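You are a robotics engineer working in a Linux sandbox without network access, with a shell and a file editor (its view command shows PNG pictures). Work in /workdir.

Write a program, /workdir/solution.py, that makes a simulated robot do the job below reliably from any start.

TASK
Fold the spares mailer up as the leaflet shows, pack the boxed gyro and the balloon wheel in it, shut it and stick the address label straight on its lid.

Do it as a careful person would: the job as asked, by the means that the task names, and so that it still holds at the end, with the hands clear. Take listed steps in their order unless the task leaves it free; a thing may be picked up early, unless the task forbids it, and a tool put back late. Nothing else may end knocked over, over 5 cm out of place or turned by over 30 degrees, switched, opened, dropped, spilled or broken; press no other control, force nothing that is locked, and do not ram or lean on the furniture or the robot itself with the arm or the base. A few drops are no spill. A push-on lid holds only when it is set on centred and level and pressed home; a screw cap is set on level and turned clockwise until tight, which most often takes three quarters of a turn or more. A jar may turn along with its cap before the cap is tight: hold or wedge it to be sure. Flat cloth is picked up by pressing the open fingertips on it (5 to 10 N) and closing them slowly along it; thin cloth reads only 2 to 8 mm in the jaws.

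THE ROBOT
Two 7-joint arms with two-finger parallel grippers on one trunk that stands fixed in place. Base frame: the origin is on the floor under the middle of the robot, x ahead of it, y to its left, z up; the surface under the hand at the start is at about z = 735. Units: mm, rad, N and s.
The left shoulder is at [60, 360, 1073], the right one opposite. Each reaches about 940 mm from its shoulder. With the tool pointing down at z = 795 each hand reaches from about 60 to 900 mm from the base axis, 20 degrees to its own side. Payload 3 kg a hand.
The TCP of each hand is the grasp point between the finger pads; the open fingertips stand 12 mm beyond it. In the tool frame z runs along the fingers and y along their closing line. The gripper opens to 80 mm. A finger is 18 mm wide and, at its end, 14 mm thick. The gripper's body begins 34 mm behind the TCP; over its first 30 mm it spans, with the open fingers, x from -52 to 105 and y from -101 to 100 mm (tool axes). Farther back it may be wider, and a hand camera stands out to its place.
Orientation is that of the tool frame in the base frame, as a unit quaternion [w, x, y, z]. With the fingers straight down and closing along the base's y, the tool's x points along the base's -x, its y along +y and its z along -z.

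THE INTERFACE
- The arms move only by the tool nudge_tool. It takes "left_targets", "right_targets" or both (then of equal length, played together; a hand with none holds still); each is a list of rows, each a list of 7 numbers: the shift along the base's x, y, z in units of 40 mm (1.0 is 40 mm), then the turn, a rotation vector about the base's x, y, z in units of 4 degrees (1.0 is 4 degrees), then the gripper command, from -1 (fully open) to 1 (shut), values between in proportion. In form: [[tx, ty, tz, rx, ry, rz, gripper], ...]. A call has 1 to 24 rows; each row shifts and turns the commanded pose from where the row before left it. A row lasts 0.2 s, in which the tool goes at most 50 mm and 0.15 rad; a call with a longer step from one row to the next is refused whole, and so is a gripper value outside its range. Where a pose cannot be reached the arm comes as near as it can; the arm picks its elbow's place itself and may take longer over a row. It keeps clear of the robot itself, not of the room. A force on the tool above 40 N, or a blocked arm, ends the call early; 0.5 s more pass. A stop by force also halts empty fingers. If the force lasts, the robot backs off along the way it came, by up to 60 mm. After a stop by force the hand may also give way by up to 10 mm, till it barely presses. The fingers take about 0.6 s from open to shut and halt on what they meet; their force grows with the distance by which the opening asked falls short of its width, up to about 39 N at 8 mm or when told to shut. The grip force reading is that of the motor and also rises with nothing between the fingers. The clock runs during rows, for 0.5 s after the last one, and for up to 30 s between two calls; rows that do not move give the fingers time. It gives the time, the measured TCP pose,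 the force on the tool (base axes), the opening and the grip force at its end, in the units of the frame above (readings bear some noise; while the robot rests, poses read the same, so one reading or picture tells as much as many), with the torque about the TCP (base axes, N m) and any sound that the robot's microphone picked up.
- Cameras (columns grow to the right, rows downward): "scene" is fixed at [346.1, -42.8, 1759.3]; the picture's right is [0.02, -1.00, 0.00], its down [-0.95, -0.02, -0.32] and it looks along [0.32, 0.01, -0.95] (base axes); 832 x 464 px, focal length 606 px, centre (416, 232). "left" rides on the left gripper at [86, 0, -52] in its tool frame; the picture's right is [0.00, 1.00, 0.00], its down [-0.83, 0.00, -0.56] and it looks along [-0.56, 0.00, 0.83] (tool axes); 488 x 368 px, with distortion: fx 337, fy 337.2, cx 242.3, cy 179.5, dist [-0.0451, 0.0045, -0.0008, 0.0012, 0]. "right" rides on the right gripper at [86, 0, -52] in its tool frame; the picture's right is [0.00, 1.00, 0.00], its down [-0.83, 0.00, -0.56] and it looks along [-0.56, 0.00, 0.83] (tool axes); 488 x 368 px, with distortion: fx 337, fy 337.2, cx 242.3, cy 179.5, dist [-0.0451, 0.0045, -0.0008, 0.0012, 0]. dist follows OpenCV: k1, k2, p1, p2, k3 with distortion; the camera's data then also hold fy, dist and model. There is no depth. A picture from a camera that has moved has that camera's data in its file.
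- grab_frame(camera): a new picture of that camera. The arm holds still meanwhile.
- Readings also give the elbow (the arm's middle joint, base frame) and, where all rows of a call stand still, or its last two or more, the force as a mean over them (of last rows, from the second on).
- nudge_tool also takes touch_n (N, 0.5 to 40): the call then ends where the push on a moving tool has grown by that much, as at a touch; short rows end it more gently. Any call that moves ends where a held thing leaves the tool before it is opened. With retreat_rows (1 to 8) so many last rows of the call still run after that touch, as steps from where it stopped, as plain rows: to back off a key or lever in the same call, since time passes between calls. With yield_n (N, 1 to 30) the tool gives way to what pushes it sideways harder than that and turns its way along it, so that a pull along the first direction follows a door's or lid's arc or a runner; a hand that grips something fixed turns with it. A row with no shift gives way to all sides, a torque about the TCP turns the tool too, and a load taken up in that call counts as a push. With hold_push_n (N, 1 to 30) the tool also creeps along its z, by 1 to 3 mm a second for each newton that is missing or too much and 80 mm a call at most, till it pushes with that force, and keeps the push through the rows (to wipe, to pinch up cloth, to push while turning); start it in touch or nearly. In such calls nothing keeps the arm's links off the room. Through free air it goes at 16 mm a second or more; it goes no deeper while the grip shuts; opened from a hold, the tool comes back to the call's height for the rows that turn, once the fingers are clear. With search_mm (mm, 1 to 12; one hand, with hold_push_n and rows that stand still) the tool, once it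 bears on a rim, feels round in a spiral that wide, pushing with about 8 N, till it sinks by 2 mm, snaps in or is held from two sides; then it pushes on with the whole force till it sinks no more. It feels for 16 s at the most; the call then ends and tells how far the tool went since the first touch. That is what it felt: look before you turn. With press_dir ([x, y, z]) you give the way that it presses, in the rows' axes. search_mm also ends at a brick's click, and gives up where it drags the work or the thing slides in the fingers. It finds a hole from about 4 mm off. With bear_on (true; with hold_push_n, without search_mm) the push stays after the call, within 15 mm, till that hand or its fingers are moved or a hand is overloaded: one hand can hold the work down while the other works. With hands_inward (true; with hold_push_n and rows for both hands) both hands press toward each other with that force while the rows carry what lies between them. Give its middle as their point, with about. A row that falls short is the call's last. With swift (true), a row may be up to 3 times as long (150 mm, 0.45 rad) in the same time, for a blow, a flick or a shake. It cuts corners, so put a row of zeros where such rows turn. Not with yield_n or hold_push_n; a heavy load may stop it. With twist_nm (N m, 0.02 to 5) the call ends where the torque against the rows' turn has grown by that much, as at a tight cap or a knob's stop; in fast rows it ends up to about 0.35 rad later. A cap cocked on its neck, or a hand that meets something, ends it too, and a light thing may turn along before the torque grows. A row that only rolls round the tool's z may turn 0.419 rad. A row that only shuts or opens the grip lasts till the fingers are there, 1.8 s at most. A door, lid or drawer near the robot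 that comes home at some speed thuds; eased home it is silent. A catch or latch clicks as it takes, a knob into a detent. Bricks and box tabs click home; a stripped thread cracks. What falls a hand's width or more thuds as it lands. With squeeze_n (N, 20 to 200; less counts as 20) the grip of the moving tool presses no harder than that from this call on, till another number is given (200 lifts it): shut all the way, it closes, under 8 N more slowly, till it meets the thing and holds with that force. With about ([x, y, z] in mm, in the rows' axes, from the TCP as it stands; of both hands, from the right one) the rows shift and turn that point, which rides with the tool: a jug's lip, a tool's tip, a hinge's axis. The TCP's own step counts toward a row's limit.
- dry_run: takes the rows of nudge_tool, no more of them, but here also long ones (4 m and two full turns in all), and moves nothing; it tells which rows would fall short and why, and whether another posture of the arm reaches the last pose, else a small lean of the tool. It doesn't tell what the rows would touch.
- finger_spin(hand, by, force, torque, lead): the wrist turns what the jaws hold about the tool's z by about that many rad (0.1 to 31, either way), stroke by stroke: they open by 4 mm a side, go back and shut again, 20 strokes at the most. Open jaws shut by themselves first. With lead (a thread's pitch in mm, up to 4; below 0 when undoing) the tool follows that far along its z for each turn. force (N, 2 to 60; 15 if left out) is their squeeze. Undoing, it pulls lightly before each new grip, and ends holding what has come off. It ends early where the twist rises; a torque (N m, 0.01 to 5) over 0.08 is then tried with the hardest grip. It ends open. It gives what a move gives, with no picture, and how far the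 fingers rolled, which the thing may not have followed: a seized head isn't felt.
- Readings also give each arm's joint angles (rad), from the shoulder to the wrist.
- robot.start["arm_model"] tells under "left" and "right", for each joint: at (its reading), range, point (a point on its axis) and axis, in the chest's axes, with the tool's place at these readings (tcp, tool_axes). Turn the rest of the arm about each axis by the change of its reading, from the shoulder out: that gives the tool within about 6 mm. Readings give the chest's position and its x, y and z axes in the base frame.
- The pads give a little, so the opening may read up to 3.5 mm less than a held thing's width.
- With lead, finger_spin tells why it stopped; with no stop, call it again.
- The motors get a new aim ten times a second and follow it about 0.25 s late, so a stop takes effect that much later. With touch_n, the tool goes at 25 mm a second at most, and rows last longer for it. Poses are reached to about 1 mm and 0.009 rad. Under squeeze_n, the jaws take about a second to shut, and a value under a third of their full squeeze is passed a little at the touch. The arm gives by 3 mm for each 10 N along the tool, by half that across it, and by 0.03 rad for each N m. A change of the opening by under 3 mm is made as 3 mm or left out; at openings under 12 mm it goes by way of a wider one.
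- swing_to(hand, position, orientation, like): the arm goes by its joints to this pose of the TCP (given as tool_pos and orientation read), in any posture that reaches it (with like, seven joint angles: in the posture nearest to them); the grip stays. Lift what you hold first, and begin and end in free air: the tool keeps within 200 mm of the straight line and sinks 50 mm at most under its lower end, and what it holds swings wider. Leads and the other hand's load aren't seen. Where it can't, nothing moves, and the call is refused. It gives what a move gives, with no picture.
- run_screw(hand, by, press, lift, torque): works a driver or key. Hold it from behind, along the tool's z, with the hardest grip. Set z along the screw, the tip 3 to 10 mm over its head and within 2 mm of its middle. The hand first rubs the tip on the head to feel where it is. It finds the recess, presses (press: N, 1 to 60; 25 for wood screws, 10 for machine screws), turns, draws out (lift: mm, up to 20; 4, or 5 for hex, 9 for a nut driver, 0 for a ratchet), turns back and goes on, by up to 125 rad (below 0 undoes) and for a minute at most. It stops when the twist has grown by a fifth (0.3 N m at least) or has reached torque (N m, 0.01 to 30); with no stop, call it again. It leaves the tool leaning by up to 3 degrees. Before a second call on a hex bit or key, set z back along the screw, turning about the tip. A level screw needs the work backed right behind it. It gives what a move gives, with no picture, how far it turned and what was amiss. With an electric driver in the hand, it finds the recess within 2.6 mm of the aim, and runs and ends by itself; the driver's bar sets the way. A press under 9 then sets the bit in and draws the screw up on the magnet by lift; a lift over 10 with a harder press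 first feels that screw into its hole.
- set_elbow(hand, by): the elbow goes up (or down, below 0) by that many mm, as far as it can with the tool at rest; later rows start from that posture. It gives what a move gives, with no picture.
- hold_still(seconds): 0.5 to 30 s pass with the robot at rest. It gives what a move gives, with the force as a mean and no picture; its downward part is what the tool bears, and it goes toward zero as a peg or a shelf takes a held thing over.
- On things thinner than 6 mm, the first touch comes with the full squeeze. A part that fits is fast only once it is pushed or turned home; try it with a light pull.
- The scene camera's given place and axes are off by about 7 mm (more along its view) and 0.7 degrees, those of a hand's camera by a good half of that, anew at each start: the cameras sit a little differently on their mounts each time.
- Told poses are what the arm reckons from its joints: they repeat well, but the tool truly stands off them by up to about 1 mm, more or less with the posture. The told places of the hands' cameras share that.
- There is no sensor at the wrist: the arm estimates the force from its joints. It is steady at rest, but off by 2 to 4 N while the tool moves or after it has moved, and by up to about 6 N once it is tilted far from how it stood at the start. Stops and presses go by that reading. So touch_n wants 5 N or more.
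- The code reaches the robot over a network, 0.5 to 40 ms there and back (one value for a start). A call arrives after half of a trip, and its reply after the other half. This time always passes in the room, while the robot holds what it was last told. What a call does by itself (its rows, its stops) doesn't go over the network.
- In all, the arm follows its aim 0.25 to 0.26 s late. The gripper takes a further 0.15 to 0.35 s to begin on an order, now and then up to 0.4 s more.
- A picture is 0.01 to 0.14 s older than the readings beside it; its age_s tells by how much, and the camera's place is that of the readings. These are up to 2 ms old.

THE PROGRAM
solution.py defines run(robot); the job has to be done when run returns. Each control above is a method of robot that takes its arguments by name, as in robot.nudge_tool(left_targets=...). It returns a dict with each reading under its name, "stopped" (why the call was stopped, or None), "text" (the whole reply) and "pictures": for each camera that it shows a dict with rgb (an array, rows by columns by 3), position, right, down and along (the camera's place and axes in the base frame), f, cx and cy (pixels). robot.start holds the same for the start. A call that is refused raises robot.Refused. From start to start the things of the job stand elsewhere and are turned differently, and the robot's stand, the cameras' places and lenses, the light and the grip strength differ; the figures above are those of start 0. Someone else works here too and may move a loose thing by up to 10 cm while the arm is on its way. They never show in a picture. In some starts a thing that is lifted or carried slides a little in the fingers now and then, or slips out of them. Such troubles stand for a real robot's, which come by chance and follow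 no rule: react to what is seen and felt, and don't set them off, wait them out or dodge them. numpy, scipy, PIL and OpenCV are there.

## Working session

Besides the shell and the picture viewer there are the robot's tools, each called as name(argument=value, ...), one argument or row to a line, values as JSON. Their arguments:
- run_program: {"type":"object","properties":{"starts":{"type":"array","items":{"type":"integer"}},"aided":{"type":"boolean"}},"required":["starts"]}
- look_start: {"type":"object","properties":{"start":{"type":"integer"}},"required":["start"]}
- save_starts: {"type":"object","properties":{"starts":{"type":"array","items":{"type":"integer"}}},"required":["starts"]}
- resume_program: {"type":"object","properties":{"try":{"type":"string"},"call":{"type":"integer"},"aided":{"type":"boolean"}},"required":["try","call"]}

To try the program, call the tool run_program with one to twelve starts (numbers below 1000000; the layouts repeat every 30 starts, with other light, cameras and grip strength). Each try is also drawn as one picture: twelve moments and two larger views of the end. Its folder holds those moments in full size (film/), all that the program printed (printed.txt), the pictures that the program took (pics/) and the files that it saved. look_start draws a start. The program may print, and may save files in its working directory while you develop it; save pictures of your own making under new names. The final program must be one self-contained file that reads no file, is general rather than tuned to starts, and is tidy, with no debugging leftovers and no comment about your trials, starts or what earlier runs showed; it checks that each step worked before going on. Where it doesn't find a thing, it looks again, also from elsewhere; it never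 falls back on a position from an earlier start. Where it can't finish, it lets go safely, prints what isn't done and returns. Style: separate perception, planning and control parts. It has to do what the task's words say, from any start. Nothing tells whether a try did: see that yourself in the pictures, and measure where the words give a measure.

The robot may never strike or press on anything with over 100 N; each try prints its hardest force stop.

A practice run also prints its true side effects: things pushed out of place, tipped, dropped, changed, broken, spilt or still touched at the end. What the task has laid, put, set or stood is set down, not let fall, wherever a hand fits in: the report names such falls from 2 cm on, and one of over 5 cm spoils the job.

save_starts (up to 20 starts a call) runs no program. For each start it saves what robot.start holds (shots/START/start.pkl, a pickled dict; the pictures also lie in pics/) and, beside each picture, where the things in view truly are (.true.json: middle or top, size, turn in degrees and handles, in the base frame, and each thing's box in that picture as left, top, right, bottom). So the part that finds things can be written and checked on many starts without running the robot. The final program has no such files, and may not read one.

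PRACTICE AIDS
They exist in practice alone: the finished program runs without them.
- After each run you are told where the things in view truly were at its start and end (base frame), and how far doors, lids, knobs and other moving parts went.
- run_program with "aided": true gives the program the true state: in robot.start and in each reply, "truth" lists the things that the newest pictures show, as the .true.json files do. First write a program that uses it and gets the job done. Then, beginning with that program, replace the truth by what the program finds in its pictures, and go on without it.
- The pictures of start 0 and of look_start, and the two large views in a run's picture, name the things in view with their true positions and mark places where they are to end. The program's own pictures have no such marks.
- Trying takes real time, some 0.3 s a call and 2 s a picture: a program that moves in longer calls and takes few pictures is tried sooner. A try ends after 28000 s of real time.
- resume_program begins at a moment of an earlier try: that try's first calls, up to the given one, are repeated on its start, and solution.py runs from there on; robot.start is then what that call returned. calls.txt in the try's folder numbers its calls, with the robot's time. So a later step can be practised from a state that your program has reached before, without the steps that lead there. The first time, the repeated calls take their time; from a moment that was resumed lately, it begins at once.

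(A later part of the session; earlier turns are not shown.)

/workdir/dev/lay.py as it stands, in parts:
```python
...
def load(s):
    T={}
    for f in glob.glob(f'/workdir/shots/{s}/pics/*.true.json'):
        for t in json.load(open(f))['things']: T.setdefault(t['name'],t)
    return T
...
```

```bash
cd /workdir; cat src/b_percep.py; cat dev/kin.py dev/mock.py dev/t10.py
```

```text
# ---------------------------------------------------------------- perception

class View:
    """One picture with its camera.

    The camera's mount corrects its told place: a shift and a turn in its own axes, then a shift
    and a tilt of its arm in the base's x and y.
    """

    def __init__(self, name, shot, mounts):
        self.name, self.mounts = name, mounts
        self.eye = np.array(shot["position"], float)
        told = np.column_stack([shot["right"], shot["down"], shot["along"]])
        self.axes = Rotation.from_matrix(told).as_matrix()
        self.focal = np.array([shot["f"], shot.get("fy", shot["f"])], float)
        self.centre = np.array([shot["cx"], shot["cy"]], float)
        self.dist = np.zeros(5) if shot.get("dist") is None else np.array(shot["dist"], float)
        rgb = np.asarray(shot["rgb"], np.float32)
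        self.height, self.width = rgb.shape[:2]
        self.grey = rgb @ np.float32([0.3, 0.59, 0.11])
        red, green, blue = np.log(cv2.GaussianBlur(rgb, (0, 0), 0.7) + 6).transpose(2, 0, 1)
        warm, bright = red - blue - 0.3, 0.6 * (green - math.log(120))
        self.tints = {"card": warm, "dark": -warm, "blue": -warm - 0.75, "white": bright,
                      "yellow": warm + bright}

    def frame(self):
        mount = self.mounts[self.name]
        turn = rot_x(mount[3]) @ rot_y(mount[4]) @ rot_z(mount[5])
        arm = Frame(self.eye + [mount[6], mount[7], 0], rot_x(mount[8]) @ rot_y(mount[9]) @ self.axes)
        return arm.moved(mount[:3], turn)

    def pixels(self, local):
        """Pixels of points given in the camera's own frame."""
        depth = np.maximum(local[..., 2], 1e-3)
        x, y = local[..., 0] / depth, local[..., 1] / depth
        k1, k2, p1, p2, k3 = self.dist
        r2 = np.minimum(x * x + y * y, 2.5)
        gain = 1 + r2 * (k1 + r2 * (k2 + r2 * k3))
        bent = np.stack([x * gain + 2 * p1 * x * y + p2 * (r2 + 2 * x * x),
                         y * gain + p1 * (r2 + 2 * y * y) + 2 * p2 * x * y], -1)
        return np.clip(self.centre + self.focal * bent, -1e4, 1e4)

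    def project(self, points):
        return self.pixels(self.frame().local(points))

    def shows(self, pixels, margin=5):
        """Which pixels lie in the picture and, for a hand's camera, above its own fingers."""
        bottom = self.height - margin if self.name == "scene" else 0.75 * self.height
        x, y = pixels[..., 0], pixels[..., 1]
        return (x > margin) & (x < self.width - margin) & (y > margin) & (y < bottom)

    @staticmethod
    def sample(image, pixels):
        grid = np.asarray(pixels, np.float32)
        return cv2.remap(image, grid[..., 0], grid[..., 1], cv2.INTER_LINEAR,
                         borderMode=cv2.BORDER_REPLICATE)


class Outline:
    """The points of a shape's edges that stand against the background in one view."""

    def __init__(self, shape, state, view):
        self.view = view
        frames, camera = shape.frames(state), view.frame()
        self.names = np.concatenate([[name] * len(slab.points) for name, slab in shape.slabs.items()])
        self.local = np.vstack([slab.points for slab in shape.slabs.values()])
        points = camera.local(self.points(frames))
        tangents = np.vstack([slab.tangents @ frames[name].axes.T
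                              for name, slab in shape.slabs.items()]) @ camera.axes
        rays = points / np.linalg.norm(points, axis=1)[:, None]
        across = np.cross(rays, tangents)
        size = np.linalg.norm(across, axis=1)
        across /= np.maximum(size, 1e-9)[:, None] * view.focal[0]

        def covered(offset):
            probes = (rays + offset * across) @ camera.axes.T
            return np.any([slab.crossed(frames[name].local(camera.origin), probes @ frames[name].axes)
                           for name, slab in shape.slabs.items()], 0)

        one, other = covered(0.05), covered(-0.05)
        across[one] *= -1
        pixels = view.pixels(points)
        keep = (one != other) & ~covered(2.5) & ~covered(5) & covered(-2.5)
        keep &= (size > 0.3) & (points[:, 2] > 40) & view.shows(pixels)
        along = (view.pixels(points + 0.1 * tangents) - pixels)[keep]
        normals = along[:, ::-1] * [1, -1] / np.linalg.norm(along, axis=1)[:, None]
        outward = (view.pixels(rays + across) - pixels)[keep]
        self.normals = normals * np.sign((normals * outward).sum(1))[:, None]
        self.names, self.local, self.pixels = self.names[keep], self.local[keep], pixels[keep]
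        self.scale = view.focal[0] / points[keep, 2]

    def points(self, frames):
        points = np.zeros_like(self.local)
        for name, frame in frames.items():
            own = self.names == name
            points[own] = frame.point(self.local[own])
        return points

    def measure(self, colour, reach):
        """How many pixels outward the true edge lies from each point; nan where none is seen."""
        if not len(self.pixels):
            return np.zeros(0)
        limit = np.clip(reach * self.scale, 2.5, 45)[:, None]
        steps = np.arange(-math.ceil(limit.max()) - 5, math.ceil(limit.max()) + 5.1, 0.5)
        line = self.pixels[:, None] + self.normals[:, None] * steps[:, None]
        beside = self.normals[:, None, ::-1] * [1, -1]
        tint, grey = (np.mean([self.view.sample(image, line + k * beside) for k in (-1, 0, 1)], 0)
                      for image in (self.view.tints[colour], self.view.grey))
        drop = np.mean([np.roll(tint, k, 1) - np.roll(tint, -k, 1) for k in (2, 4, 6)], 0)
        peak = (drop >= np.roll(drop, 1, 1)) & (drop >= np.roll(drop, -1, 1))
        valid = peak & (drop > 0.22) & (np.abs(steps) <= limit) & self.view.shows(line)
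        best = np.argmax(valid * np.minimum(drop, 0.45) * np.exp(-(steps / limit) ** 2), 1)
        near = np.abs(steps - steps[best][:, None]) <= 2
        slope = np.roll(grey, 1, 1) - np.roll(grey, -1, 1)
        slope *= np.sign((slope * near).sum(1))[:, None]
        sharp = (slope * near).max(1) > 5
        weight = np.where(sharp[:, None], slope, drop) * near
        weight = np.maximum(weight - 0.4 * weight.max(1)[:, None], 0)
        offset = (weight * steps).sum(1) / np.maximum(weight.sum(1), 1e-9)
        return np.where(valid.any(1), offset, np.nan)


class Fit:
    """A shape's state that lays its outline best onto the edges in some views.

    spread names what may change and by about how much; reach is how far off the edges may be;
    cameras names those whose mounts are calibrated along with it.
    """

    EDGE_PIXELS = 1.0
    MOUNT_SPREAD = np.array([5.0, 5.0, 6.0, 0.5, 0.5, 0.5, 0.4, 0.4, 0.15, 0.15])

    def __init__(self, shape, guess, spread, views, reach=12.0, cameras=()):
        self.shape, self.state, self.views = shape, dict(guess), views
        self.free, self.cameras = list(spread), cameras
        sigma = np.concatenate([list(spread.values())] + [self.MOUNT_SPREAD] * len(cameras))
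        first = self._values()
        for span in [max(2.5, reach * 0.7 ** k) for k in range(int(3 * math.log(reach)) + 2)]:
            outlines = [Outline(shape, self.state, view) for view in views]
            offsets = np.concatenate([o.measure(shape.colour, span) for o in outlines])
            scale = np.concatenate([np.maximum(0.7, 0.3 * span * o.scale) for o in outlines])
            seen = np.isfinite(offsets)
            slopes, values = self._slopes(outlines)[seen], self._values()
            step = np.zeros(len(values))
            for _ in range(6):
                weight = 1 / (1 + ((offsets[seen] - slopes @ step) / scale[seen]) ** 2) ** 2
                weighted = slopes.T * weight / (scale[seen] / 0.7 * self.EDGE_PIXELS) ** 2
                information = weighted @ slopes + np.diag(sigma ** -2.0)
                step = np.linalg.solve(information, weighted @ offsets[seen] + (first - values) / sigma ** 2)
            self._assign(values + step)
        self.error = dict(zip(self.free, np.sqrt(np.diag(np.linalg.inv(information)))))
        self.outlines = [Outline(shape, self.state, view) for view in views]
        self.offsets = np.concatenate([o.measure(shape.colour, 2.5) for o in self.outlines])
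        self.names = np.concatenate([o.names for o in self.outlines])
        self.matched = np.abs(np.nan_to_num(self.offsets, nan=9.0)) < 1.5

    def support(self, *panels):
        """The share of the outline (of these panels) that the pictures bear out."""
        own = np.isin(self.names, panels) if panels else np.ones(len(self.names), bool)
        return self.matched[own].sum() / max(own.sum(), 8)

    def _values(self):
        mounts = [self.views[0].mounts[name] for name in self.cameras]
        return np.concatenate([[self.state.get(key, 0.0) for key in self.free]] + mounts)

    def _assign(self, values):
        self.state.update(zip(self.free, values))
        for name, mount in zip(self.cameras, values[len(self.free):].reshape(-1, len(self.MOUNT_SPREAD))):
            self.views[0].mounts[name] = mount.copy()

    def _slopes(self, outlines):
        values, columns = self._values(), []
        for change in 0.01 * np.eye(len(values)):
            self._assign(values + change)
            frames = self.shape.frames(self.state)
            columns.append(np.concatenate([((o.view.project(o.points(frames)) - o.pixels) * o.normals).sum(1)
                                           for o in outlines]) / 0.01)
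        self._assign(values)
        return np.array(columns).T


def search(shape, views, area, z=0.0):
    """The state in which a flat-lying shape best matches its colour's patches, and how well (0 to 1).

    area gives the least and the greatest x and y to try; z is how far above the board it lies.
    """
    corners = np.vstack([slab.corners for slab in shape.slabs.values()])
    radius = np.linalg.norm(corners, axis=1).max()
    cell = 2.0 if radius < 100 else 4.0
    half = math.ceil(radius / cell) + 8
    xs, ys = (np.arange(low - half * cell, high + half * cell, cell) for low, high in area)
    top = CARD_Z + z + max(slab.high for slab in shape.slabs.values())
    grid = np.stack(np.broadcast_arrays(xs[:, None], ys[None], top), -1)
    evidence, count = 0, 0
    for view in views:
        pixels = view.project(grid)
        shown = view.shows(pixels)
        evidence = evidence + shown * np.clip(view.sample(view.tints[shape.colour], pixels) / 0.2, -1, 1)
        count = count + shown
    evidence = np.float32(evidence / np.maximum(count, 1))
    best, state = -1.0, None
    for yaw in shape.turns:
        mask = np.zeros((2 * half + 1,) * 2, np.float32)
        for slab in shape.slabs.values():
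            cells = (slab.corners @ rot_z(yaw)[:2, :2].T / cell + half)[:, ::-1]
            cv2.fillConvexPoly(mask, np.round(8 * cells).astype(np.int32), 1.0, shift=3)
        template = mask - cv2.GaussianBlur(mask, (0, 0), 4)
        scores = cv2.matchTemplate(evidence, template, cv2.TM_CCORR) / np.abs(template).sum()
        _, score, _, (column, row) = cv2.minMaxLoc(scores)
        if score > best:
            best, state = score, {"x": xs[row + half], "y": ys[column + half], "z": z, "yaw": float(yaw)}
    return state, best


def find(shape, views, area, z=0.0):
    """The state of a thing that lies somewhere in the area, or None if the views don't show it."""
    state, score = search(shape, views, area, z)
    if score < (0.25 if shape in (MAILER, BOARD) else 0.45):
        return None
    fit = Fit(shape, state, {"x": 20, "y": 20, "yaw": 5 if len(shape.turns) > 1 else 0.1}, views, 8)
    return fit.state if fit.support() > 0.45 else None


def around(state, radius):
    return [(state[axis] - radius, state[axis] + radius) for axis in "xy"]
import sys,glob,pickle
sys.path.insert(0,'/workdir/dev')
import model as md
exec(compile(''.join(open(f).read() for f in sorted(glob.glob('/workdir/src/*.py'))),'src','exec'))
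np.set_printoptions(precision=2,suppress=True,linewidth=220)
def swivel(h,q):
    _,_,ax,pt=md.fk(h,q); S=pt[1];E=pt[3];W=pt[5]; d=(W-S)/np.linalg.norm(W-S)
    up=np.array([0,0,1.]);up-=d*(up@d);up/=np.linalg.norm(up); o=np.cross(up,d)*SIDE[h]
    return math.degrees(math.atan2((E-S)@o,(E-S)@up)),E
def ik_sw(h,P,sw,q=None):
    q=np.array([0.2,0.6,0.2,2.1,-0.3*np.sign(sw+.1),0.7,0] if q is None else q,float)
    for k in range(60):
        p,Q,ax,pt=md.fk(h,q); s0=swivel(h,q)[0]
        e=np.r_[(P.position-p)/300,Rotation.from_matrix(P.axes@Q.T).as_rotvec(),math.radians(sw-s0)]
        if np.abs(e).max()<1e-3: break
        J=np.r_[np.cross(ax,p-pt).T/300,ax.T,[[math.radians(swivel(h,q+np.eye(7)[i]*1e-4)[0]-s0)/1e-4 for i in range(7)]]]
        d=J.T@np.linalg.solve(J@J.T+1e-4*np.eye(7),e); q=q+d*min(1,0.3/np.abs(d).max())
    return q,np.abs(e).max()
import sys,glob,pickle
sys.path.insert(0,'/workdir/dev')
import model as md, lay
exec(compile(''.join(open(f).read() for f in sorted(glob.glob('/workdir/src/*.py'))),'src','exec'))
np.set_printoptions(precision=1,suppress=True,linewidth=200)
S=int(sys.argv[1]); T=lay.load(S); start=pickle.load(open(f'/workdir/shots/{S}/start.pkl','rb'))
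tr=lambda n:dict(x=T[n]['centre'][0],y=T[n]['centre'][1],yaw=T[n]['yaw']+90)
lab=tr('address label'); board=dict(x=lab['x']-3,y=lab['y']+345,yaw=0)
def where():
    f=sys._getframe()
    while f and not (isinstance(f.f_locals.get('self'),Job) and f.f_code.co_name in cur): f=f.f_back
    return '%s:%d'%(f.f_code.co_name,f.f_lineno-f.f_code.co_firstlineno)
def follow(h,q,P):
    lo,hi=np.array(md.AM[h]['range']).T
    for k in range(8):
        p,Q,ax,pt=md.fk(h,q); e=np.r_[(P.position-p)/1000,Rotation.from_matrix(P.axes@Q.T).as_rotvec()]
        if np.abs(e).max()<1e-4: break
        J=np.r_[np.cross(ax,p-pt).T/1000,ax.T]; q=np.clip(q+J.T@np.linalg.solve(J@J.T+1e-5*np.eye(6),e),lo,hi)
    return q
QQ='q' in sys.argv
class R:
    class Refused(Exception): pass
    def __init__(s): s.start=start; s.r=dict(start); s.r['stopped']=None; s.t=0; s.k=0; s.P={h:Arms(s).aim[h] for h in HANDS}; s.seen=set(); s.q={h:np.array(start[h+'_joint angles'],float) for h in HANDS}
    def put(s,h,P):
        s.P[h]=P; x,y,z,w=Rotation.from_matrix(P.axes).as_quat(); s.r.update({h+'_tool_pos':P.position,h+'_orientation':[w,x,y,z],h+'_gripper_width':max(P.opening,3) if not s.w else s.w})
    w=0
    def check(s):
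        H={h:md.hand(P.position,P.axes,P.opening) for h,P in s.P.items()}
        c=md.clear(H['left'],H['right'],6)
        room={'feeder':md.box((lab['x']-21,lab['x']+97),(lab['y']-60,lab['y']+60),(747,822)),'label':md.box((lab['x']-45,lab['x']+45),(lab['y']-33,lab['y']+33),(821,822))}
        c+=md.clear(H['right'],room,6)
        f=sys._getframe(); 
        while f and not (isinstance(f.f_locals.get('self'),Job) and f.f_code.co_name in cur): f=f.f_back
        if c and f and (f.f_lineno,c[0][1:]) not in s.seen: s.seen.add((f.f_lineno,c[0][1:])); print('   near',f.f_code.co_name,f.f_lineno-f.f_code.co_firstlineno,c[:2])
    def nudge_tool(s,left_targets=None,right_targets=None,**k):
        n=len(left_targets or right_targets); assert n<=24; s.t+=.2*n+.5; s.k+=1
        for i in range(n):
            for h,rows in (('left',left_targets),('right',right_targets)):
                if rows:
                    r=np.array(rows[i]); assert np.linalg.norm(r[:3])*40<=50 and np.radians(np.linalg.norm(r[3:6])*4)<=.15,r
                    P=s.P[h]; s.put(h,Pose(P.position+40*r[:3],Rotation.from_rotvec(np.radians(4*r[3:6])).as_matrix()@P.axes,40-40*r[6]))
                    s.q[h]=follow(h,s.q[h],s.P[h])
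            if CHECK and (i%3==0 or i==n-1): s.check()
        if QQ: print(s.k,where(),*[(h[0],np.round(s.q[h],2).tolist()) for h,t in (('left',left_targets),('right',right_targets)) if t])
        return dict(s.r)
    def hold_still(s,seconds): s.t+=seconds; s.k+=1; return dict(s.r)
    def swing_to(s,hand,position,orientation,like):
        w,x,y,z=orientation; s.put(hand,Pose(np.array(position),Rotation.from_quat([x,y,z,w]).as_matrix(),s.P[hand].opening)); s.t+=3; return dict(s.r)
CHECK='c' in sys.argv
cur=[n for n in dir(Job) if n[0]!='_' and n not in('look','look_from','look_around')]
robot=R(); job=Job(robot); truth={MAILER:tr('spares mailer'),BOARD:board,GYRO:tr('boxed gyro'),WHEEL:tr('balloon wheel'),LABEL:lab}
pics=[0]
def View(*a): pics[0]+=1
Arms.shoot=lambda *a:None
def search(shape,views,area,z=0):
    if job.station: v=job.station.local(Frame.of(job.box).origin)[1]; return job.station.moved((0,max(v,0),0)).state(),1
    return truth[shape],1
def find(shape,views,area,z=0):
    robot.w={GYRO:45,WHEEL:52}.get(shape,0); return truth[shape]
class Fit:
    def __init__(s,shape,guess,spread,*a,**k): s.state=dict(guess); s.error={k:1 for k in spread}
    def support(s,*a): return 1
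for name,step in job.steps():
    try: step()
    except Trouble as e: print('TROUBLE',e)
    print(name,'t=%.0f calls %d pics %d'%(robot.t,robot.k,pics[0]))
from kin import *
h='right'
def poses(F):
    S=SideWallPlan(F,h);B=BackWallPlan(F,h);W=FrontWallPlan(F,h);L=LidPlan(F,h)
    return {'under0':B._under_base(0),'under60':B._under_base(60),'onbase':B._on_base(0),'edge':W._at_edge(0),'astride':W.astride(0),
     'hook97':S._hook(97,138),'hook20':S._hook(20,134),'be8':S._back_ear(8),'be90':S._back_ear(90),'be158':S._back_ear(158),'fe0':S._front_ear(0),'fe158':S._front_ear(158),
     'nudge':S.right_back_wall()[1].poses[0],'w227':S._finger(227,0,0),'w200':S._finger(200,36,25),'w97':S._finger(97,103,25,80),'w50':S._finger(50,59,25,55,0),
     'wing0':L._wing(0),'wing160':L._wing(160),'side':L._on_side_wall(0),'v29':L._straddle(29,116,33,-22),'hold':LabelPlan(F,h)._on_label(0)}
R={}
for c in ((531,-144),(531,-20),(531,144)):
    for n,P in poses(Frame.on_board(*c)).items():
        R.setdefault(n,[]).append(' '.join('%5.2f/%4.1f'%(q[5],q[4]) if e<.01 else '    --    ' for q,e in (ik_sw(h,P,sw) for sw in (-25,0,25,45,65))))
for n,r in R.items(): print('%-8s'%n,' | '.join(r))
```

```bash
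cd /workdir; cat dev/model.py; python3 -c "
import pickle
s=pickle.load(open('shots/0/start.pkl','rb'))
print(s.keys()); 
import pprint; pprint.pprint(s['arm_model'],width=200,compact=True)
"; cat dev/lay.py; python3 dev/lay.py | head -40
```

```text
import numpy as np, cv2, pickle, math
from scipy.spatial import ConvexHull, cKDTree
from scipy.spatial.transform import Rotation as Rot
from lib0 import Rx,Ry,Rz,DOWN,rv
AM=pickle.load(open('/workdir/shots/0/start.pkl','rb'))['arm_model']
CH=np.array([0,0,1073.])
def fk(h,q):
    m=AM[h];R=np.eye(3);t=np.zeros(3);ax=[];pt=[]
    for i in range(7):
        a=np.array(m['axis'][i]);a=a/np.linalg.norm(a);p=np.array(m['point'][i])
        ax.append(R@a);pt.append(R@p+t+CH)
        Q=Rot.from_rotvec(a*(q[i]-m['at'][i])).as_matrix()
        t=R@(p-Q@p)+t;R=R@Q
    return R@np.array(m['tcp'])+t+CH,R@np.array(m['tool_axes']).T,np.array(ax),np.array(pt)
def ik(h,p,R,q=None,it=60):
    m=AM[h];lo,hi=np.array(m['range']).T;q=np.array(m['at'] if q is None else q,float)
    for k in range(it):
        P,Q,ax,pt=fk(h,q)
        e=np.r_[(p-P)/300,Rot.from_matrix(R@Q.T).as_rotvec()]
        J=np.r_[np.cross(ax,P-pt).T/300,ax.T]
        Ji=J.T@np.linalg.inv(J@J.T+1e-3*np.eye(6))
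        g=-0.1*np.array([0,0,1,0,0,0,0])*q+0.3*(np.maximum(0,lo+0.3-q)-np.maximum(0,q-hi+0.3))
        d=Ji@e+(np.eye(7)-Ji@J)@g*(k<it-8)
        q=np.clip(q+d*min(1,0.3/(np.abs(d).max()+1e-9)),lo,hi)
    P,Q,ax,pt=fk(h,q)
    return q,np.linalg.norm(p-P)+300*Rot.from_matrix(R@Q.T).magnitude(),np.minimum(q-lo,hi-q)
def box(x,y,z): return np.array([[a,b,c] for a in x for b in y for c in z],float)
def cyl(a,b,r,n=12):
    a,b=np.array(a,float),np.array(b,float);d=(b-a)/np.linalg.norm(b-a);e=np.cross(d,[0.3,0.5,0.8]);e/=np.linalg.norm(e);f=np.cross(d,e)
    return np.array([c+r*(e*math.cos(t)+f*math.sin(t)) for c in (a,b) for t in np.arange(n)*2*math.pi/n])
def hand_parts(g):
    P={}
    for s,n in ((1,'+'),(-1,'-')):
        o=g/2
        P['tip'+n]=box((-9,9),(s*o,s*(o+14)),(-6,12))
        P['fin'+n]=np.r_[box((-9,9),(s*(o+9),s*(o+14)),(-6,)),box((-11,11),(s*(o+10),s*(o+26)),(-23,-34))]
    P['body']=np.r_[box((-19,19),(-95,95),(-34,)),box((-23,23),(-101,101),(-46,-100)),box((-31,31),(-35,35),(-75,-100)),box((-20,20),(-92,92),(-112,))]
    P['block']=box((-52,-28),(-18,18),(-83,-45))
    P['cam']=np.array([[x,y,z] for x,z in ((94,-47),(111,-68),(92,-81),(73,-61)) for y in (-14,14)],float)
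    P['brk']=cyl((25,0,-94),(85,0,-70),5,6)
    P['l7']=cyl((0,0,-100),(0,0,-200),45)
    P['grip']=box((-25,25),(30,92),(-160,-112))
    P['cable']=box((-8,8),(-100,-40),(-128,-100))
    return P
def hand(p,R,g,h=None,q=None):
    P={k:v@R.T+p for k,v in hand_parts(g).items()}
    if h is not None:
        _,_,ax,pt=fk(h,q)
        w=pt[5];top=p-R[:,2]*210
        P['l6']=cyl(p-R[:,2]*200,p-R[:,2]*262,48)
        P['wrist']=cyl(w-ax[5]*50,w+ax[5]*50,52)
        d=(pt[4]-pt[3]);P['fore']=cyl(w,pt[3],55)
    return P
def extr(poly): return np.array([[u,v,z] for u,v in poly for z in (-1.5,1.5)],float)
def mir(poly): return poly+[(u,-v) for u,v in poly[::-1]]
def hinge(pv,ax,a):
    R=rv(ax,a) if abs(a)>1e-9 else np.eye(3);pv=np.array(pv,float);T=np.eye(4);T[:3,:3]=R;T[:3,3]=pv-R@pv;return T
def mailer(**a):
    g=lambda k:a.get(k,0);T={'base':hinge((56.5,0,0),(0,1,0),g('pitch'))@hinge((0,98*np.sign(g('roll')),0),(-1,0,0),g('roll'))};S={'base':mir([(-56.5,98),(56.5,98)])}
    T['F']=T['base']@hinge((-56.5,0,0),(0,1,0),g('F'));S['F']=mir([(-56.5,96),(-114,96)])
    T['B']=T['base']@hinge((56.5,0,0),(0,-1,0),g('B'));S['B']=mir([(56.5,96),(114,96)])
    T['lid']=T['B']@hinge((114,0,0),(0,-1,0),g('lid'));S['lid']=mir([(114,87),(224,87)])
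    T['tuck']=T['lid']@hinge((224,0,0),(0,-1,0),g('tuck'));S['tuck']=mir([(224,83),(260,83),(272,77),(278,62)])
    for s,n in ((1,'L'),(-1,'R')):
        H=lambda v,k:hinge((0,s*v,0),(s,0,0),g(n+k))
        for w,t in (('F',-1),('B',1)):
            T[n+w+'e']=T[w]@H(95,w+'e');S[n+w+'e']=[(t*u,s*v) for u,v in ((59,95),(59,145),(63,149),(97,149),(111,125),(113,95))]
        T[n+'o']=T['base']@H(98,'o');S[n+'o']=[(-58,s*98),(58,s*98),(58,s*156),(-58,s*156)]
        T[n+'t']=T[n+'o']@H(156,'t');S[n+'t']=[(-54,s*156),(54,s*156),(54,s*163),(-54,s*163)]
        T[n+'i']=T[n+'t']@H(163,'i');S[n+'i']=[(-54,s*163),(54,s*163),(51,s*220),(-51,s*220)]
        T[n+'w']=T['lid']@H(87,'w');S[n+'w']=[(u,s*v) for u,v in ((117,87),(120,101),(130,114),(145,127),(164,137),(197,137),(217,87))]
    return {k:extr(S[k])@T[k][:3,:3].T+T[k][:3,3] for k in S},T
def room(du=0):
    return {'board':box((-117+du,283+du),(-450,450),(-13.5,-1.5)),'table':box((-127+du,500),(-600,600),(-40,-13.5)),
            'feeder':box((65+du,183+du),(-405,-285),(-1.5,73.5)),'label':box((41+du,131+du),(-378,-312),(73.4,74))}
def gap(A,B):
    """separating-axis clearance of two convex point sets (lower bound; negative = overlap)"""
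    if (A.min(0)-B.max(0)).max()>25 or (B.min(0)-A.max(0)).max()>25: return 25
    D=(A[:,None]-B[None]).reshape(-1,3);return float(ConvexHull(D).equations[:,3].max())
def clear(A,B,lim=8,skip=()):
    out=[(round(gap(a,b),1),i,j) for i,a in A.items() for j,b in B.items() if not any((i.startswith(s) and j==t) for s,t in skip)]
    return sorted(o for o in out if o[0]<lim)
def draw(groups,view,size=(520,420),scale=1.1,centre=(0,0,70)):
    az,el=view;a,e=math.radians(az),math.radians(el)
    d=np.array([math.cos(a)*math.cos(e),math.sin(a)*math.cos(e),-math.sin(e)]);r=np.array([math.sin(a),-math.cos(a),0]);dn=np.cross(d,r)
    W,H=size;im=np.full((H,W,3),255,np.uint8);Z=np.full((H,W),1e9);ID=np.zeros((H,W),int);k=0
    for P,col in groups:
        for V in P.values():
            k+=1;S=(V-centre)@np.array([r,dn,d]).T*scale+[W/2,H/2,0];hl=ConvexHull(S)
            for tri,eq in zip(hl.simplices,hl.equations):
                if eq[2]>-1e-3: continue
                m=np.zeros((H,W),np.uint8);cv2.fillConvexPoly(m,np.round(S[tri,:2]*8).astype(np.int32),1,8,3);y,x=np.nonzero(m)
                z=np.clip(-(eq[0]*x+eq[1]*y+eq[3])/eq[2],S[tri,2].min(),S[tri,2].max());ok=z<Z[y,x]
                Z[y[ok],x[ok]]=z[ok];ID[y[ok],x[ok]]=k;im[y[ok],x[ok]]=np.array(col)*(0.65-0.3*eq[2]-0.12*eq[1]).clip(0,1)
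    im[1:,1:][(ID[1:,1:]!=ID[:-1,1:])|(ID[1:,1:]!=ID[1:,:-1])]=0
    return im
dict_keys(['stopped', 'text', 'clock', 'left_tool_pos', 'left_orientation', 'left_wrist_force', 'left_moment', 'left_gripper_width', 'left_finger_force', 'left_joint angles', 'left_elbow', 'right_tool_pos', 'right_orientation', 'right_wrist_force', 'right_moment', 'right_gripper_width', 'right_finger_force', 'right_joint angles', 'right_elbow', 'chest position', 'chest axes', 'pictures', 'arm_model'])
{'left': {'at': [0.0946, -0.30962, 0.12566, 2.5035, 0.04555, 0.94475, 0.18989],
          'axis': [[0.0, 0.0, -1.0], [0.0945, 0.9955, 0.0], [0.3033, -0.0288, -0.9525], [0.2127, 0.9764, 0.0382], [-0.7969, 0.1507, 0.5851], [0.1867, 0.9824, 0.0012], [-0.0014, -0.001, 1.0]],
          'point': [[60.0, 360.0, 0.0], [60.0, 360.0, 0.0], [-35.8, 369.1, 301.0], [40.8, 351.4, 325.9], [393.4, 280.8, 168.1], [393.4, 280.8, 168.1], [480.0, 264.5, 61.2]],
          'range': [[-2.86234, 2.86234], [-1.72788, 1.72788], [-2.86234, 2.86234], [0.10472, 3.03687], [-2.86234, 2.86234], [-0.57596, 3.12414], [-3.64774, 2.07694]],
          'slides': [False, False, False, False, False, False, False],
          'tcp': [480.2, 264.6, -38.8],
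          'tool_axes': [[-1.0, -0.0022, -0.0014], [-0.0022, 1.0, 0.001], [0.0014, 0.001, -1.0]]},
 'right': {'at': [0.29897, 0.08168, 0.09215, 2.16054, -0.0089, 0.89972, 0.39619],
           'axis': [[0.0, 0.0, 1.0], [-0.2945, 0.9556, 0.0], [0.0779, 0.024, 0.9967], [-0.3809, 0.9246, 0.0075], [0.7223, 0.3026, -0.6218], [-0.3861, 0.9225, 0.0005], [-0.0002, 0.0004, -1.0]],
           'point': [[60.0, -360.0, 0.0], [60.0, -360.0, 0.0], [84.6, -352.4, 314.9], [160.6, -321.0, 308.3], [485.6, -185.7, 134.1], [485.6, -185.7, 134.1], [566.8, -151.7, 27.1]],
           'range': [[-2.86234, 2.86234], [-1.72788, 1.72788], [-2.86234, 2.86234], [0.10472, 3.03687], [-2.86234, 2.86234], [-0.57596, 3.12414], [-3.64774, 2.07694]],
           'slides': [False, False, False, False, False, False, False],
           'tcp': [566.8, -151.7, -72.9],
           'tool_axes': [[-1.0, -0.0002, 0.0002], [-0.0002, 1.0, 0.0004], [-0.0002, 0.0004, -1.0]]}}
import json,glob,numpy as np
def load(s):
    T={}
    for f in glob.glob(f'/workdir/shots/{s}/pics/*.true.json'):
        for t in json.load(open(f))['things']: T.setdefault(t['name'],t)
    return T
if __name__=='__main__':
  for s in range(30):
    T=load(s); b=[t for n,t in T.items() if 'board' in n or ' mat' in n]
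    ks=[n for n in T if 'mailer ' not in n]
    out=[]
    for n in sorted(ks):
        t=T[n]; out.append('%s %d,%d,%d'%(n,*t['centre'][:2],t.get('yaw',0)+90))
    print(s,' | '.join(out))
0 address label 707,-350,0 | balloon wheel 590,272,-77 | black project board 702,-5,0 | boxed gyro 763,316,146 | spares mailer 619,-6,0
1 address label 649,-402,-1 | balloon wheel 540,221,185 | boxed gyro 718,227,175 | label feeder 687,-403,-1 | spares mailer 572,-71,13
2 address label 650,-368,-1 | balloon wheel 539,233,176 | boxed gyro 705,305,-19 | label feeder 688,-368,-1 | spares mailer 567,-22,-1
3 address label 648,-490,-1 | balloon wheel 554,188,86 | boxed gyro 694,160,7 | spares mailer 567,-144,-1
4 address label 658,-465,0 | balloon wheel 607,246,-11 | black project board 655,-120,0 | boxed gyro 691,137,-13 | label feeder 696,-465,0 | spares mailer 572,-120,0
5 address label 653,-319,0 | balloon wheel 541,395,-87 | boxed gyro 691,300,144 | label feeder 691,-319,0 | spares mailer 569,26,0
6 address label 658,-465,0 | balloon wheel 517,231,-87 | black project board 655,-120,0 | boxed gyro 692,196,127 | spares mailer 572,-120,0
7 address label 649,-459,0 | balloon wheel 552,171,35 | boxed gyro 707,183,15 | spares mailer 561,-114,0
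8 address label 659,-391,0 | balloon wheel 619,309,106 | boxed gyro 716,206,-23 | label feeder 697,-391,0 | spares mailer 573,-46,0
9 address label 658,-265,0 | balloon wheel 667,334,234 | boxed gyro 706,459,167 | label feeder 696,-265,0 | spares mailer 572,80,0
10 address label 653,-366,0 | balloon wheel 678,359,97 | boxed gyro 717,258,-45 | label feeder 691,-366,0 | spares mailer 569,-21,0
11 address label 655,-396,1 | balloon wheel 573,301,73 | boxed gyro 722,215,234 | spares mailer 565,-52,1
12 address label 649,-418,0 | balloon wheel 502,265,122 | boxed gyro 698,294,-82 | label feeder 687,-418,0 | spares mailer 561,-74,0
13 address label 656,-400,0 | balloon wheel 681,299,46 | boxed gyro 726,163,97 | label feeder 694,-399,0 | spares mailer 567,-55,0
14 address label 648,-397,0 | balloon wheel 675,346,224 | boxed gyro 714,243,74 | label feeder 686,-397,0 | spares mailer 565,-51,0
15 address label 705,-355,0 | balloon wheel 542,259,-40 | boxed gyro 742,265,137 | label feeder 743,-355,0 | spares mailer 616,-11,0
16 address label 650,-422,0 | balloon wheel 528,226,0 | boxed gyro 711,216,104 | label feeder 688,-421,0 | spares mailer 563,-77,0
17 address label 649,-316,0 | balloon wheel 582,404,207 | boxed gyro 693,280,175 | label feeder 687,-316,0 | spares mailer 561,28,0
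18 address label 700,-326,1 | balloon wheel 584,296,173 | boxed gyro 754,418,-58 | label feeder 738,-326,1 | spares mailer 610,18,1
19 address label 650,-250,0 | balloon wheel 533,445,132 | black project board 648,95,0 | boxed gyro 705,483,119 | label feeder 688,-250,0 | spares mailer 565,96,0
20 address label 649,-375,0 | balloon wheel 490,275,145 | boxed gyro 714,261,-6 | label feeder 687,-375,0 | spares mailer 563,-30,0
21 address label 658,-415,0 | balloon wheel 592,328,235 | boxed gyro 693,286,110 | spares mailer 572,-70,0
22 address label 652,-355,1 | balloon wheel 593,257,-27 | boxed gyro 706,244,-74 | label feeder 690,-354,1 | spares mailer 576,-51,-4
23 address label 653,-385,0 | balloon wheel 627,290,121 | boxed gyro 720,360,239 | label feeder 691,-385,0 | spares mailer 569,-39,0
24 address label 654,-314,1 | balloon wheel 476,295,-61 | boxed gyro 723,332,2 | spares mailer 563,30,1
25 address label 654,-314,1 | balloon wheel 565,404,250 | black project board 647,31,1 | boxed gyro 721,379,153 | label feeder 692,-314,1 | spares mailer 564,30,1
26 address label 658,-289,0 | balloon wheel 552,371,176 | black project board 653,56,0 | boxed gyro 723,313,82 | spares mailer 570,56,0
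27 address label 658,-315,0 | balloon wheel 570,380,131 | boxed gyro 695,292,228 | label feeder 696,-315,0 | spares mailer 572,30,0
28 address label 651,-350,0 | balloon wheel 552,315,66 | boxed gyro 716,345,8 | label feeder 689,-350,0 | spares mailer 565,-5,0
29 address label 658,-365,0 | balloon wheel 489,256,228 | boxed gyro 718,321,-34 | label feeder 696,-365,0 | spares mailer 572,-20,0
```

```bash
cd /workdir; for s in 0 22; do echo ---- $s; cat runs/060_start$s/log.txt | cut -c1-220 | tail -45; done
```

```text
---- 0
35 t60 raise_back_wall:9 l 589,-2,748 y-3 t0 B=48  | l[-1,-1,1] w0 r[-1,0,0] w80  
36 t62 raise_back_wall:9 l 589,-2,748 y-3 t0   | l[1,-1,1] w80 r[0,0,1] w80  
37 t63 raise_back_wall:11 w 589,-2,748 y-3 t0   | l[0,0,1] w80 r[0,0,1] w80  
   FIT mailer [38, 39] err [ 0.5  1.1 -0.4] sup 0.62 n180 x=589.5(0.2) y=-0.9(0.2) yaw=-3.4(0.1) back=47.4(0.6) lid=0.7(0.8)
== creasing the back wall after call 39
40 t67 crease_back_wall:4 lr 589,-2,748 y-3 t0   | l[1,1,3] w80 r[0,0,1] w80  
41 t69 crease_back_wall:5 l 589,-2,748 y-3 t0   | l[-5,6,28] w80 r[0,0,1] w80  
42 t72 crease_back_wall:6 r 589,-2,748 y-3 t0 B=90 RBe=2  | l[-5,6,28] w80 r[3,1,0] w80  
43 t74 crease_back_wall:6 r 589,-2,748 y-3 t0 B=130 lid=-10  | l[-4,6,28] w80 r[6,-4,4] w80  
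44 t76 crease_back_wall:6 r 589,-2,748 y-3 t0 B=143 lid=-28 RBe=-16  | l[-5,6,27] w80 r[5,-8,22] w79  
45 t78 crease_back_wall:9 r 589,-2,748 y-3 t0 B=146 lid=-34 RBe=-25  | l[-5,6,27] w80 r[5,-6,24] w79  
46 t79 crease_back_wall:10 w 589,-2,748 y-3 t0 B=148 lid=-36 RBe=-30  | l[-5,6,27] w80 r[3,-6,24] w79  
47 t80 crease_back_wall:9 r 589,-2,748 y-3 t0 B=151 lid=-41 RBe=-41  | l[-4,6,27] w80 r[1,-7,27] w79  
48 t82 crease_back_wall:10 w 589,-2,748 y-3 t0 B=154 lid=-47 RBe=-55  | l[-5,6,27] w80 r[0,-7,24] w79  
49 t92 crease_back_wall:11 w 589,-2,748 y-3 t0 lid=-49 RBe=-59  | l[-4,6,27] w80 r[0,-7,22] w79  
50 t94 crease_back_wall:12 r 589,-2,748 y-3 t0 B=102 lid=-24 RBe=-26  | l[-5,6,28] w80 r[0,1,1] w80  
51 t95 crease_back_wall:12 r 589,-2,748 y-3 t0 B=90 LBe=-33  | l[-4,6,28] w80 r[-1,0,0] w80  
52 t100 crease_back_wall:12 r 590,-2,748 y-3 t0   | l[-2,4,26] w80 r[0,-2,-1] w80  
53 t102 crease_back_wall:13 l 588,-1,748 y-3 t0   | l[0,0,-1] w80 r[0,-1,-1] w80  
54 t103 crease_back_wall:15 w 588,-1,748 y-3 t0   | l[-1,1,-1] w80 r[0,0,-1] w80  
   FIT mailer [55, 56] err [ 1.   0.5 -0.4] sup 0.62 n278 x=589.0(0.2) y=-0.5(0.2) yaw=-3.4(0.1) back=90.7(0.6) lid=-25.7(1.0) left back ear=-31.7(0.8) right back ear=-25.2(0.5)
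== raising the front wall after call 56
57 t106 raise_front_wall:3 l 588,-1,748 y-3 t0   | l[0,0,0] w80 r[0,0,-1] w80  
   q [-0.789, 0.295, 1.204, 2.327, -0.408, 0.75, -0.051]
58 t111 raise_front_wall:4 lr 588,-1,748 y-3 t0   | l[0,0,2] w44 r[-1,0,1] w80  
59 t114 raise_front_wall:5 r 588,-1,748 y-3 t0   | l[0,0,2] w44 r[-9,-5,27] w80  
60 t115 raise_front_wall:6 l 588,-1,748 y-3 t0   | l[0,1,2] w44 r[-9,-5,28] w80  
61 t118 raise_front_wall:6 l 593,-1,748 y-5 t0 F=65  | l[-4,-1,1] w45 r[-2,-1,24] w80  
62 t120 raise_front_wall:6 l 593,-1,748 y-5 t0 F=62  | l[-3,0,-2] w44 r[-2,0,25] w80  
63 t121 raise_front_wall:6 l 591,0,748 y-4 t0 F=90  | l[2,-2,1] w3 r[-2,0,25] w80  
64 t124 raise_front_wall:9 r 589,1,749 y-4 t0 B=87  | l[1,-1,3] w3 r[0,0,0] w80  
65 t125 raise_front_wall:11 l 585,-3,749 y0 t0   | l[1,-1,3] w3 r[0,0,0] w80  
66 t126 raise_front_wall:11 l 585,-4,748 y0 t0 F=92  | l[-2,3,14] w3 r[0,0,0] w80  
== folding the right ears after call 66
67 t127 fold_ears:1 r 585,-4,749 y0 t0   | l[-1,1,14] w3 r[0,-1,1] w80  
68 t128 fold_ears:1 w 585,-4,748 y0 t0   | l[-1,0,13] w3 r[0,-1,1] w80  
70 t130 fold_ears:1 r 585,-4,749 y0 t0   | l[-2,0,14] w3 r[-1,1,0] w80  
71 t131 fold_ears:1 w 585,-4,749 y0 t0   | l[-1,1,14] w3 r[-1,1,0] w80  
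   FIT mailer [69, 72] err [1.4 1.1 0.3] sup 0.84 n231 x=586.4(0.2) y=-2.9(0.2) yaw=0.3(0.1) lid=-27.6(1.1) back=88.1(0.5)
73 t133 fold_ears:3 r 585,-4,749 y0 t0   | l[0,-1,13] w3 r[0,0,1] w80  
74 t136 fold_ears:3 r 582,-6,749 y-2 t0 RBe=43  | l[-1,2,13] w2 r[4,-2,2] w50  
75 t140 fold_ears:3 r 585,-5,749 y0 t0 RBe=11  | l[0,-2,10] w2 r[0,-2,1] w80  
76 t142 fold_ears:3 r 579,0,749 y-2 t0 RBe=77  | l[-1,1,2] w2 r[0,-1,1] w77  STOP stopped in row 7 (right hand): the force on the tool passed its limit at 42 N (the readings are from after the
77 t144 fold_ears:3 l 584,-3,749 y0 t0 RBe=79  | l[-4,7,15] w2 r[2,-3,0] w77  
END {'B': 86.9, 'F': 91.8, 'lid': -23.6, 'RBe': 79.3, 'LBe': -32.8} [([329.1, 397.0, 1254.0], [-0.377, 0.806, 0.892, 2.105, -0.941, 0.754, -0.424]), ([226.0, -161.8, 1273.0], [1.023, 0.679, -0.485, 2.173, 1.23, 0.056, -0
---- 22
30 t43 place_blank:15 lr 525,-9,748 y0 t0   | l[0,-1,-1] w80 r[0,1,-1] w79  
31 t44 place_blank:15 w 525,-9,748 y0 t0   | l[0,-1,-1] w80 r[-1,1,-1] w79  
   FIT mailer [32, 33] err [-0.1 -0.3 -0. ] sup 0.93 n152 x=524.9(0.1) y=-9.3(0.2) yaw=-0.0(0.0)
== raising the back wall after call 33
34 t52 raise_back_wall:3 lr 525,-9,748 y0 t0   | l[-2,0,-1] w0 r[0,1,0] w0  
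35 t52 raise_back_wall:3 lr 516,-9,761 y1 t3 B=-2 F=-46 lid=3  | l[-2,-1,1] w0 r[0,2,0] w0  
36 t54 raise_back_wall:4 r 522,-9,751 y0 t3 B=3 F=-18 lid=1  | l[-1,0,-1] w0 r[-4,-1,12] w0  
37 t58 raise_back_wall:5 l 530,-6,777 y-1 t21 B=14 F=-15 lid=8  | l[-8,2,-1] w0 r[2,0,13] w0  
38 t59 raise_back_wall:5 l 575,-4,808 y-4 t79 B=75 F=-9 lid=4  | l[-3,0,0] w0 r[3,1,12] w0  
39 t60 raise_back_wall:5 l 597,-5,808 y-4 t100 B=97 F=-5  | l[-4,0,0] w0 r[4,1,11] w0  
40 t66 raise_back_wall:6 w 596,-5,807 y-5 t100   | l[-4,0,0] w0 r[3,1,11] w0  
41 t68 raise_back_wall:7 l 550,-1,793 y-5 t50 B=50 F=-14 lid=1  | l[-1,0,-1] w0 r[2,2,10] w0  
42 t70 raise_back_wall:8 lr 550,-3,792 y-5 t50   | l[-1,0,0] w0 r[0,1,0] w79  
43 t74 raise_back_wall:9 l 528,-1,752 y-5 t3 B=47  | l[-1,0,0] w0 r[1,1,0] w79  
44 t76 raise_back_wall:9 l 528,-1,752 y-5 t3   | l[-2,-1,-1] w80 r[1,1,0] w79  
45 t77 raise_back_wall:11 w 528,-1,752 y-5 t3   | l[-2,-1,-1] w80 r[1,1,0] w79  
   FIT mailer [46, 47] err [-1.3  0.2 -0.4] sup 0.53 n183 x=526.7(0.2) y=-0.8(0.3) yaw=-5.4(0.1) back=42.5(0.6) lid=0.8(0.9)
== creasing the back wall after call 47
48 t80 crease_back_wall:4 lr 528,-1,751 y-5 t3 F=-11  | l[-2,-1,1] w80 r[-1,0,0] w79  
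49 t82 crease_back_wall:5 l 528,-1,748 y-5 t0 F=-0  | l[-5,4,23] w80 r[0,0,-1] w79  
50 t84 crease_back_wall:6 r 529,-1,748 y-5 t0 B=95 RBe=3  | l[-5,4,23] w80 r[4,1,-2] w79  
51 t87 crease_back_wall:6 r 528,-1,748 y-5 t0 B=132 lid=-12 RBe=0  | l[-5,4,22] w80 r[7,-7,3] w79  
52 t89 crease_back_wall:6 r 528,-1,748 y-5 t0 B=145 lid=-31 RBe=-22  | l[-5,4,23] w80 r[8,-8,19] w78  
53 t90 crease_back_wall:9 r 528,-1,748 y-5 t0 B=149 lid=-37 RBe=-34  | l[-5,4,23] w80 r[6,-10,22] w78  
54 t92 crease_back_wall:10 w 528,-1,748 y-5 t0 B=152 lid=-42 RBe=-48  | l[-5,4,23] w80 r[4,-9,18] w78  
55 t93 crease_back_wall:9 r 528,-1,748 y-5 t0 B=155 lid=-48 RBe=-59  | l[-5,4,23] w80 r[2,-9,22] w78  
56 t94 crease_back_wall:10 w 528,-1,748 y-5 t0   | l[-5,4,23] w80 r[2,-9,22] w78  
57 t104 crease_back_wall:11 w 528,0,748 y-5 t0   | l[-5,4,23] w80 r[3,-8,22] w79  
58 t106 crease_back_wall:12 r 528,0,748 y-5 t0 B=107 lid=-24 RBe=-22  | l[-6,5,24] w80 r[0,1,0] w79  
59 t108 crease_back_wall:12 r 529,0,748 y-5 t0 B=90 RBe=-26  | l[-6,4,24] w80 r[-1,2,-1] w79  
60 t112 crease_back_wall:12 r 529,-1,748 y-5 t0 LBe=-35  | l[-4,4,22] w80 r[1,1,0] w79  
61 t114 crease_back_wall:13 l 522,4,750 y-5 t2 F=-8  | l[-1,0,0] w80 r[-1,0,0] w79  
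62 t116 crease_back_wall:15 w 522,4,750 y-5 t2   | l[-1,0,0] w80 r[-1,0,0] w79  
   FIT mailer [63, 64] err [-0.6 -0.5 -0.2] sup 0.49 n278 x=521.4(0.2) y=3.5(0.3) yaw=-5.2(0.1) back=89.2(0.7) lid=-26.9(1.2) left back ear=-31.8(1.0) right back ear=-25.2(0.6)
== raising the front wall after call 64
65 t119 raise_front_wall:3 l 522,4,750 y-5 t2   | l[-2,-1,0] w80 r[-1,0,1] w79  
   q [0.768, -0.037, -0.307, 2.519, -0.019, 0.66, -0.314]
66 t124 raise_front_wall:4 lr 522,4,750 y-5 t2   | l[-2,-1,-1] w44 r[1,1,-1] w79  
67 t126 raise_front_wall:5 r 522,5,748 y-5 t0 F=-0  | l[-2,0,-1] w44 r[-5,-4,26] w79  
68 t127 raise_front_wall:6 l 522,5,748 y-5 t0   | l[-1,0,-1] w44 r[-5,-4,27] w79  
69 t130 raise_front_wall:6 l 525,5,748 y-6 t0 F=67  | l[-6,0,-2] w44 r[-2,-2,25] w79  
70 t132 raise_front_wall:6 l 525,5,748 y-6 t0 F=64  | l[-5,2,0] w44 r[-2,-3,25] w79  
71 t133 raise_front_wall:6 l 525,6,749 y-5 t0 B=88 F=90  | l[-1,-1,-1] w3 r[1,2,0] w79  STOP stopped in row 1 (right hand): the force on the tool passed its limit at 40 N (the readings are from after the
72 t135 raise_front_wall:6 r 525,6,748 y-5 t0   | l[2,-4,-6] w3 r[-12,1,31] w79  
END {'B': 88.1, 'F': 90.2, 'lid': -23.5, 'RBe': -25.7, 'LBe': -34.7} [([260.0, 303.0, 1324.0], [0.126, 0.45, 0.394, 2.36, -0.405, 0.41, -0.798]), ([292.9, -299.8, 1293.9], [0.127, 0.585, 0.374, 2.241, -0.55, 0.4, 1.258])
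```

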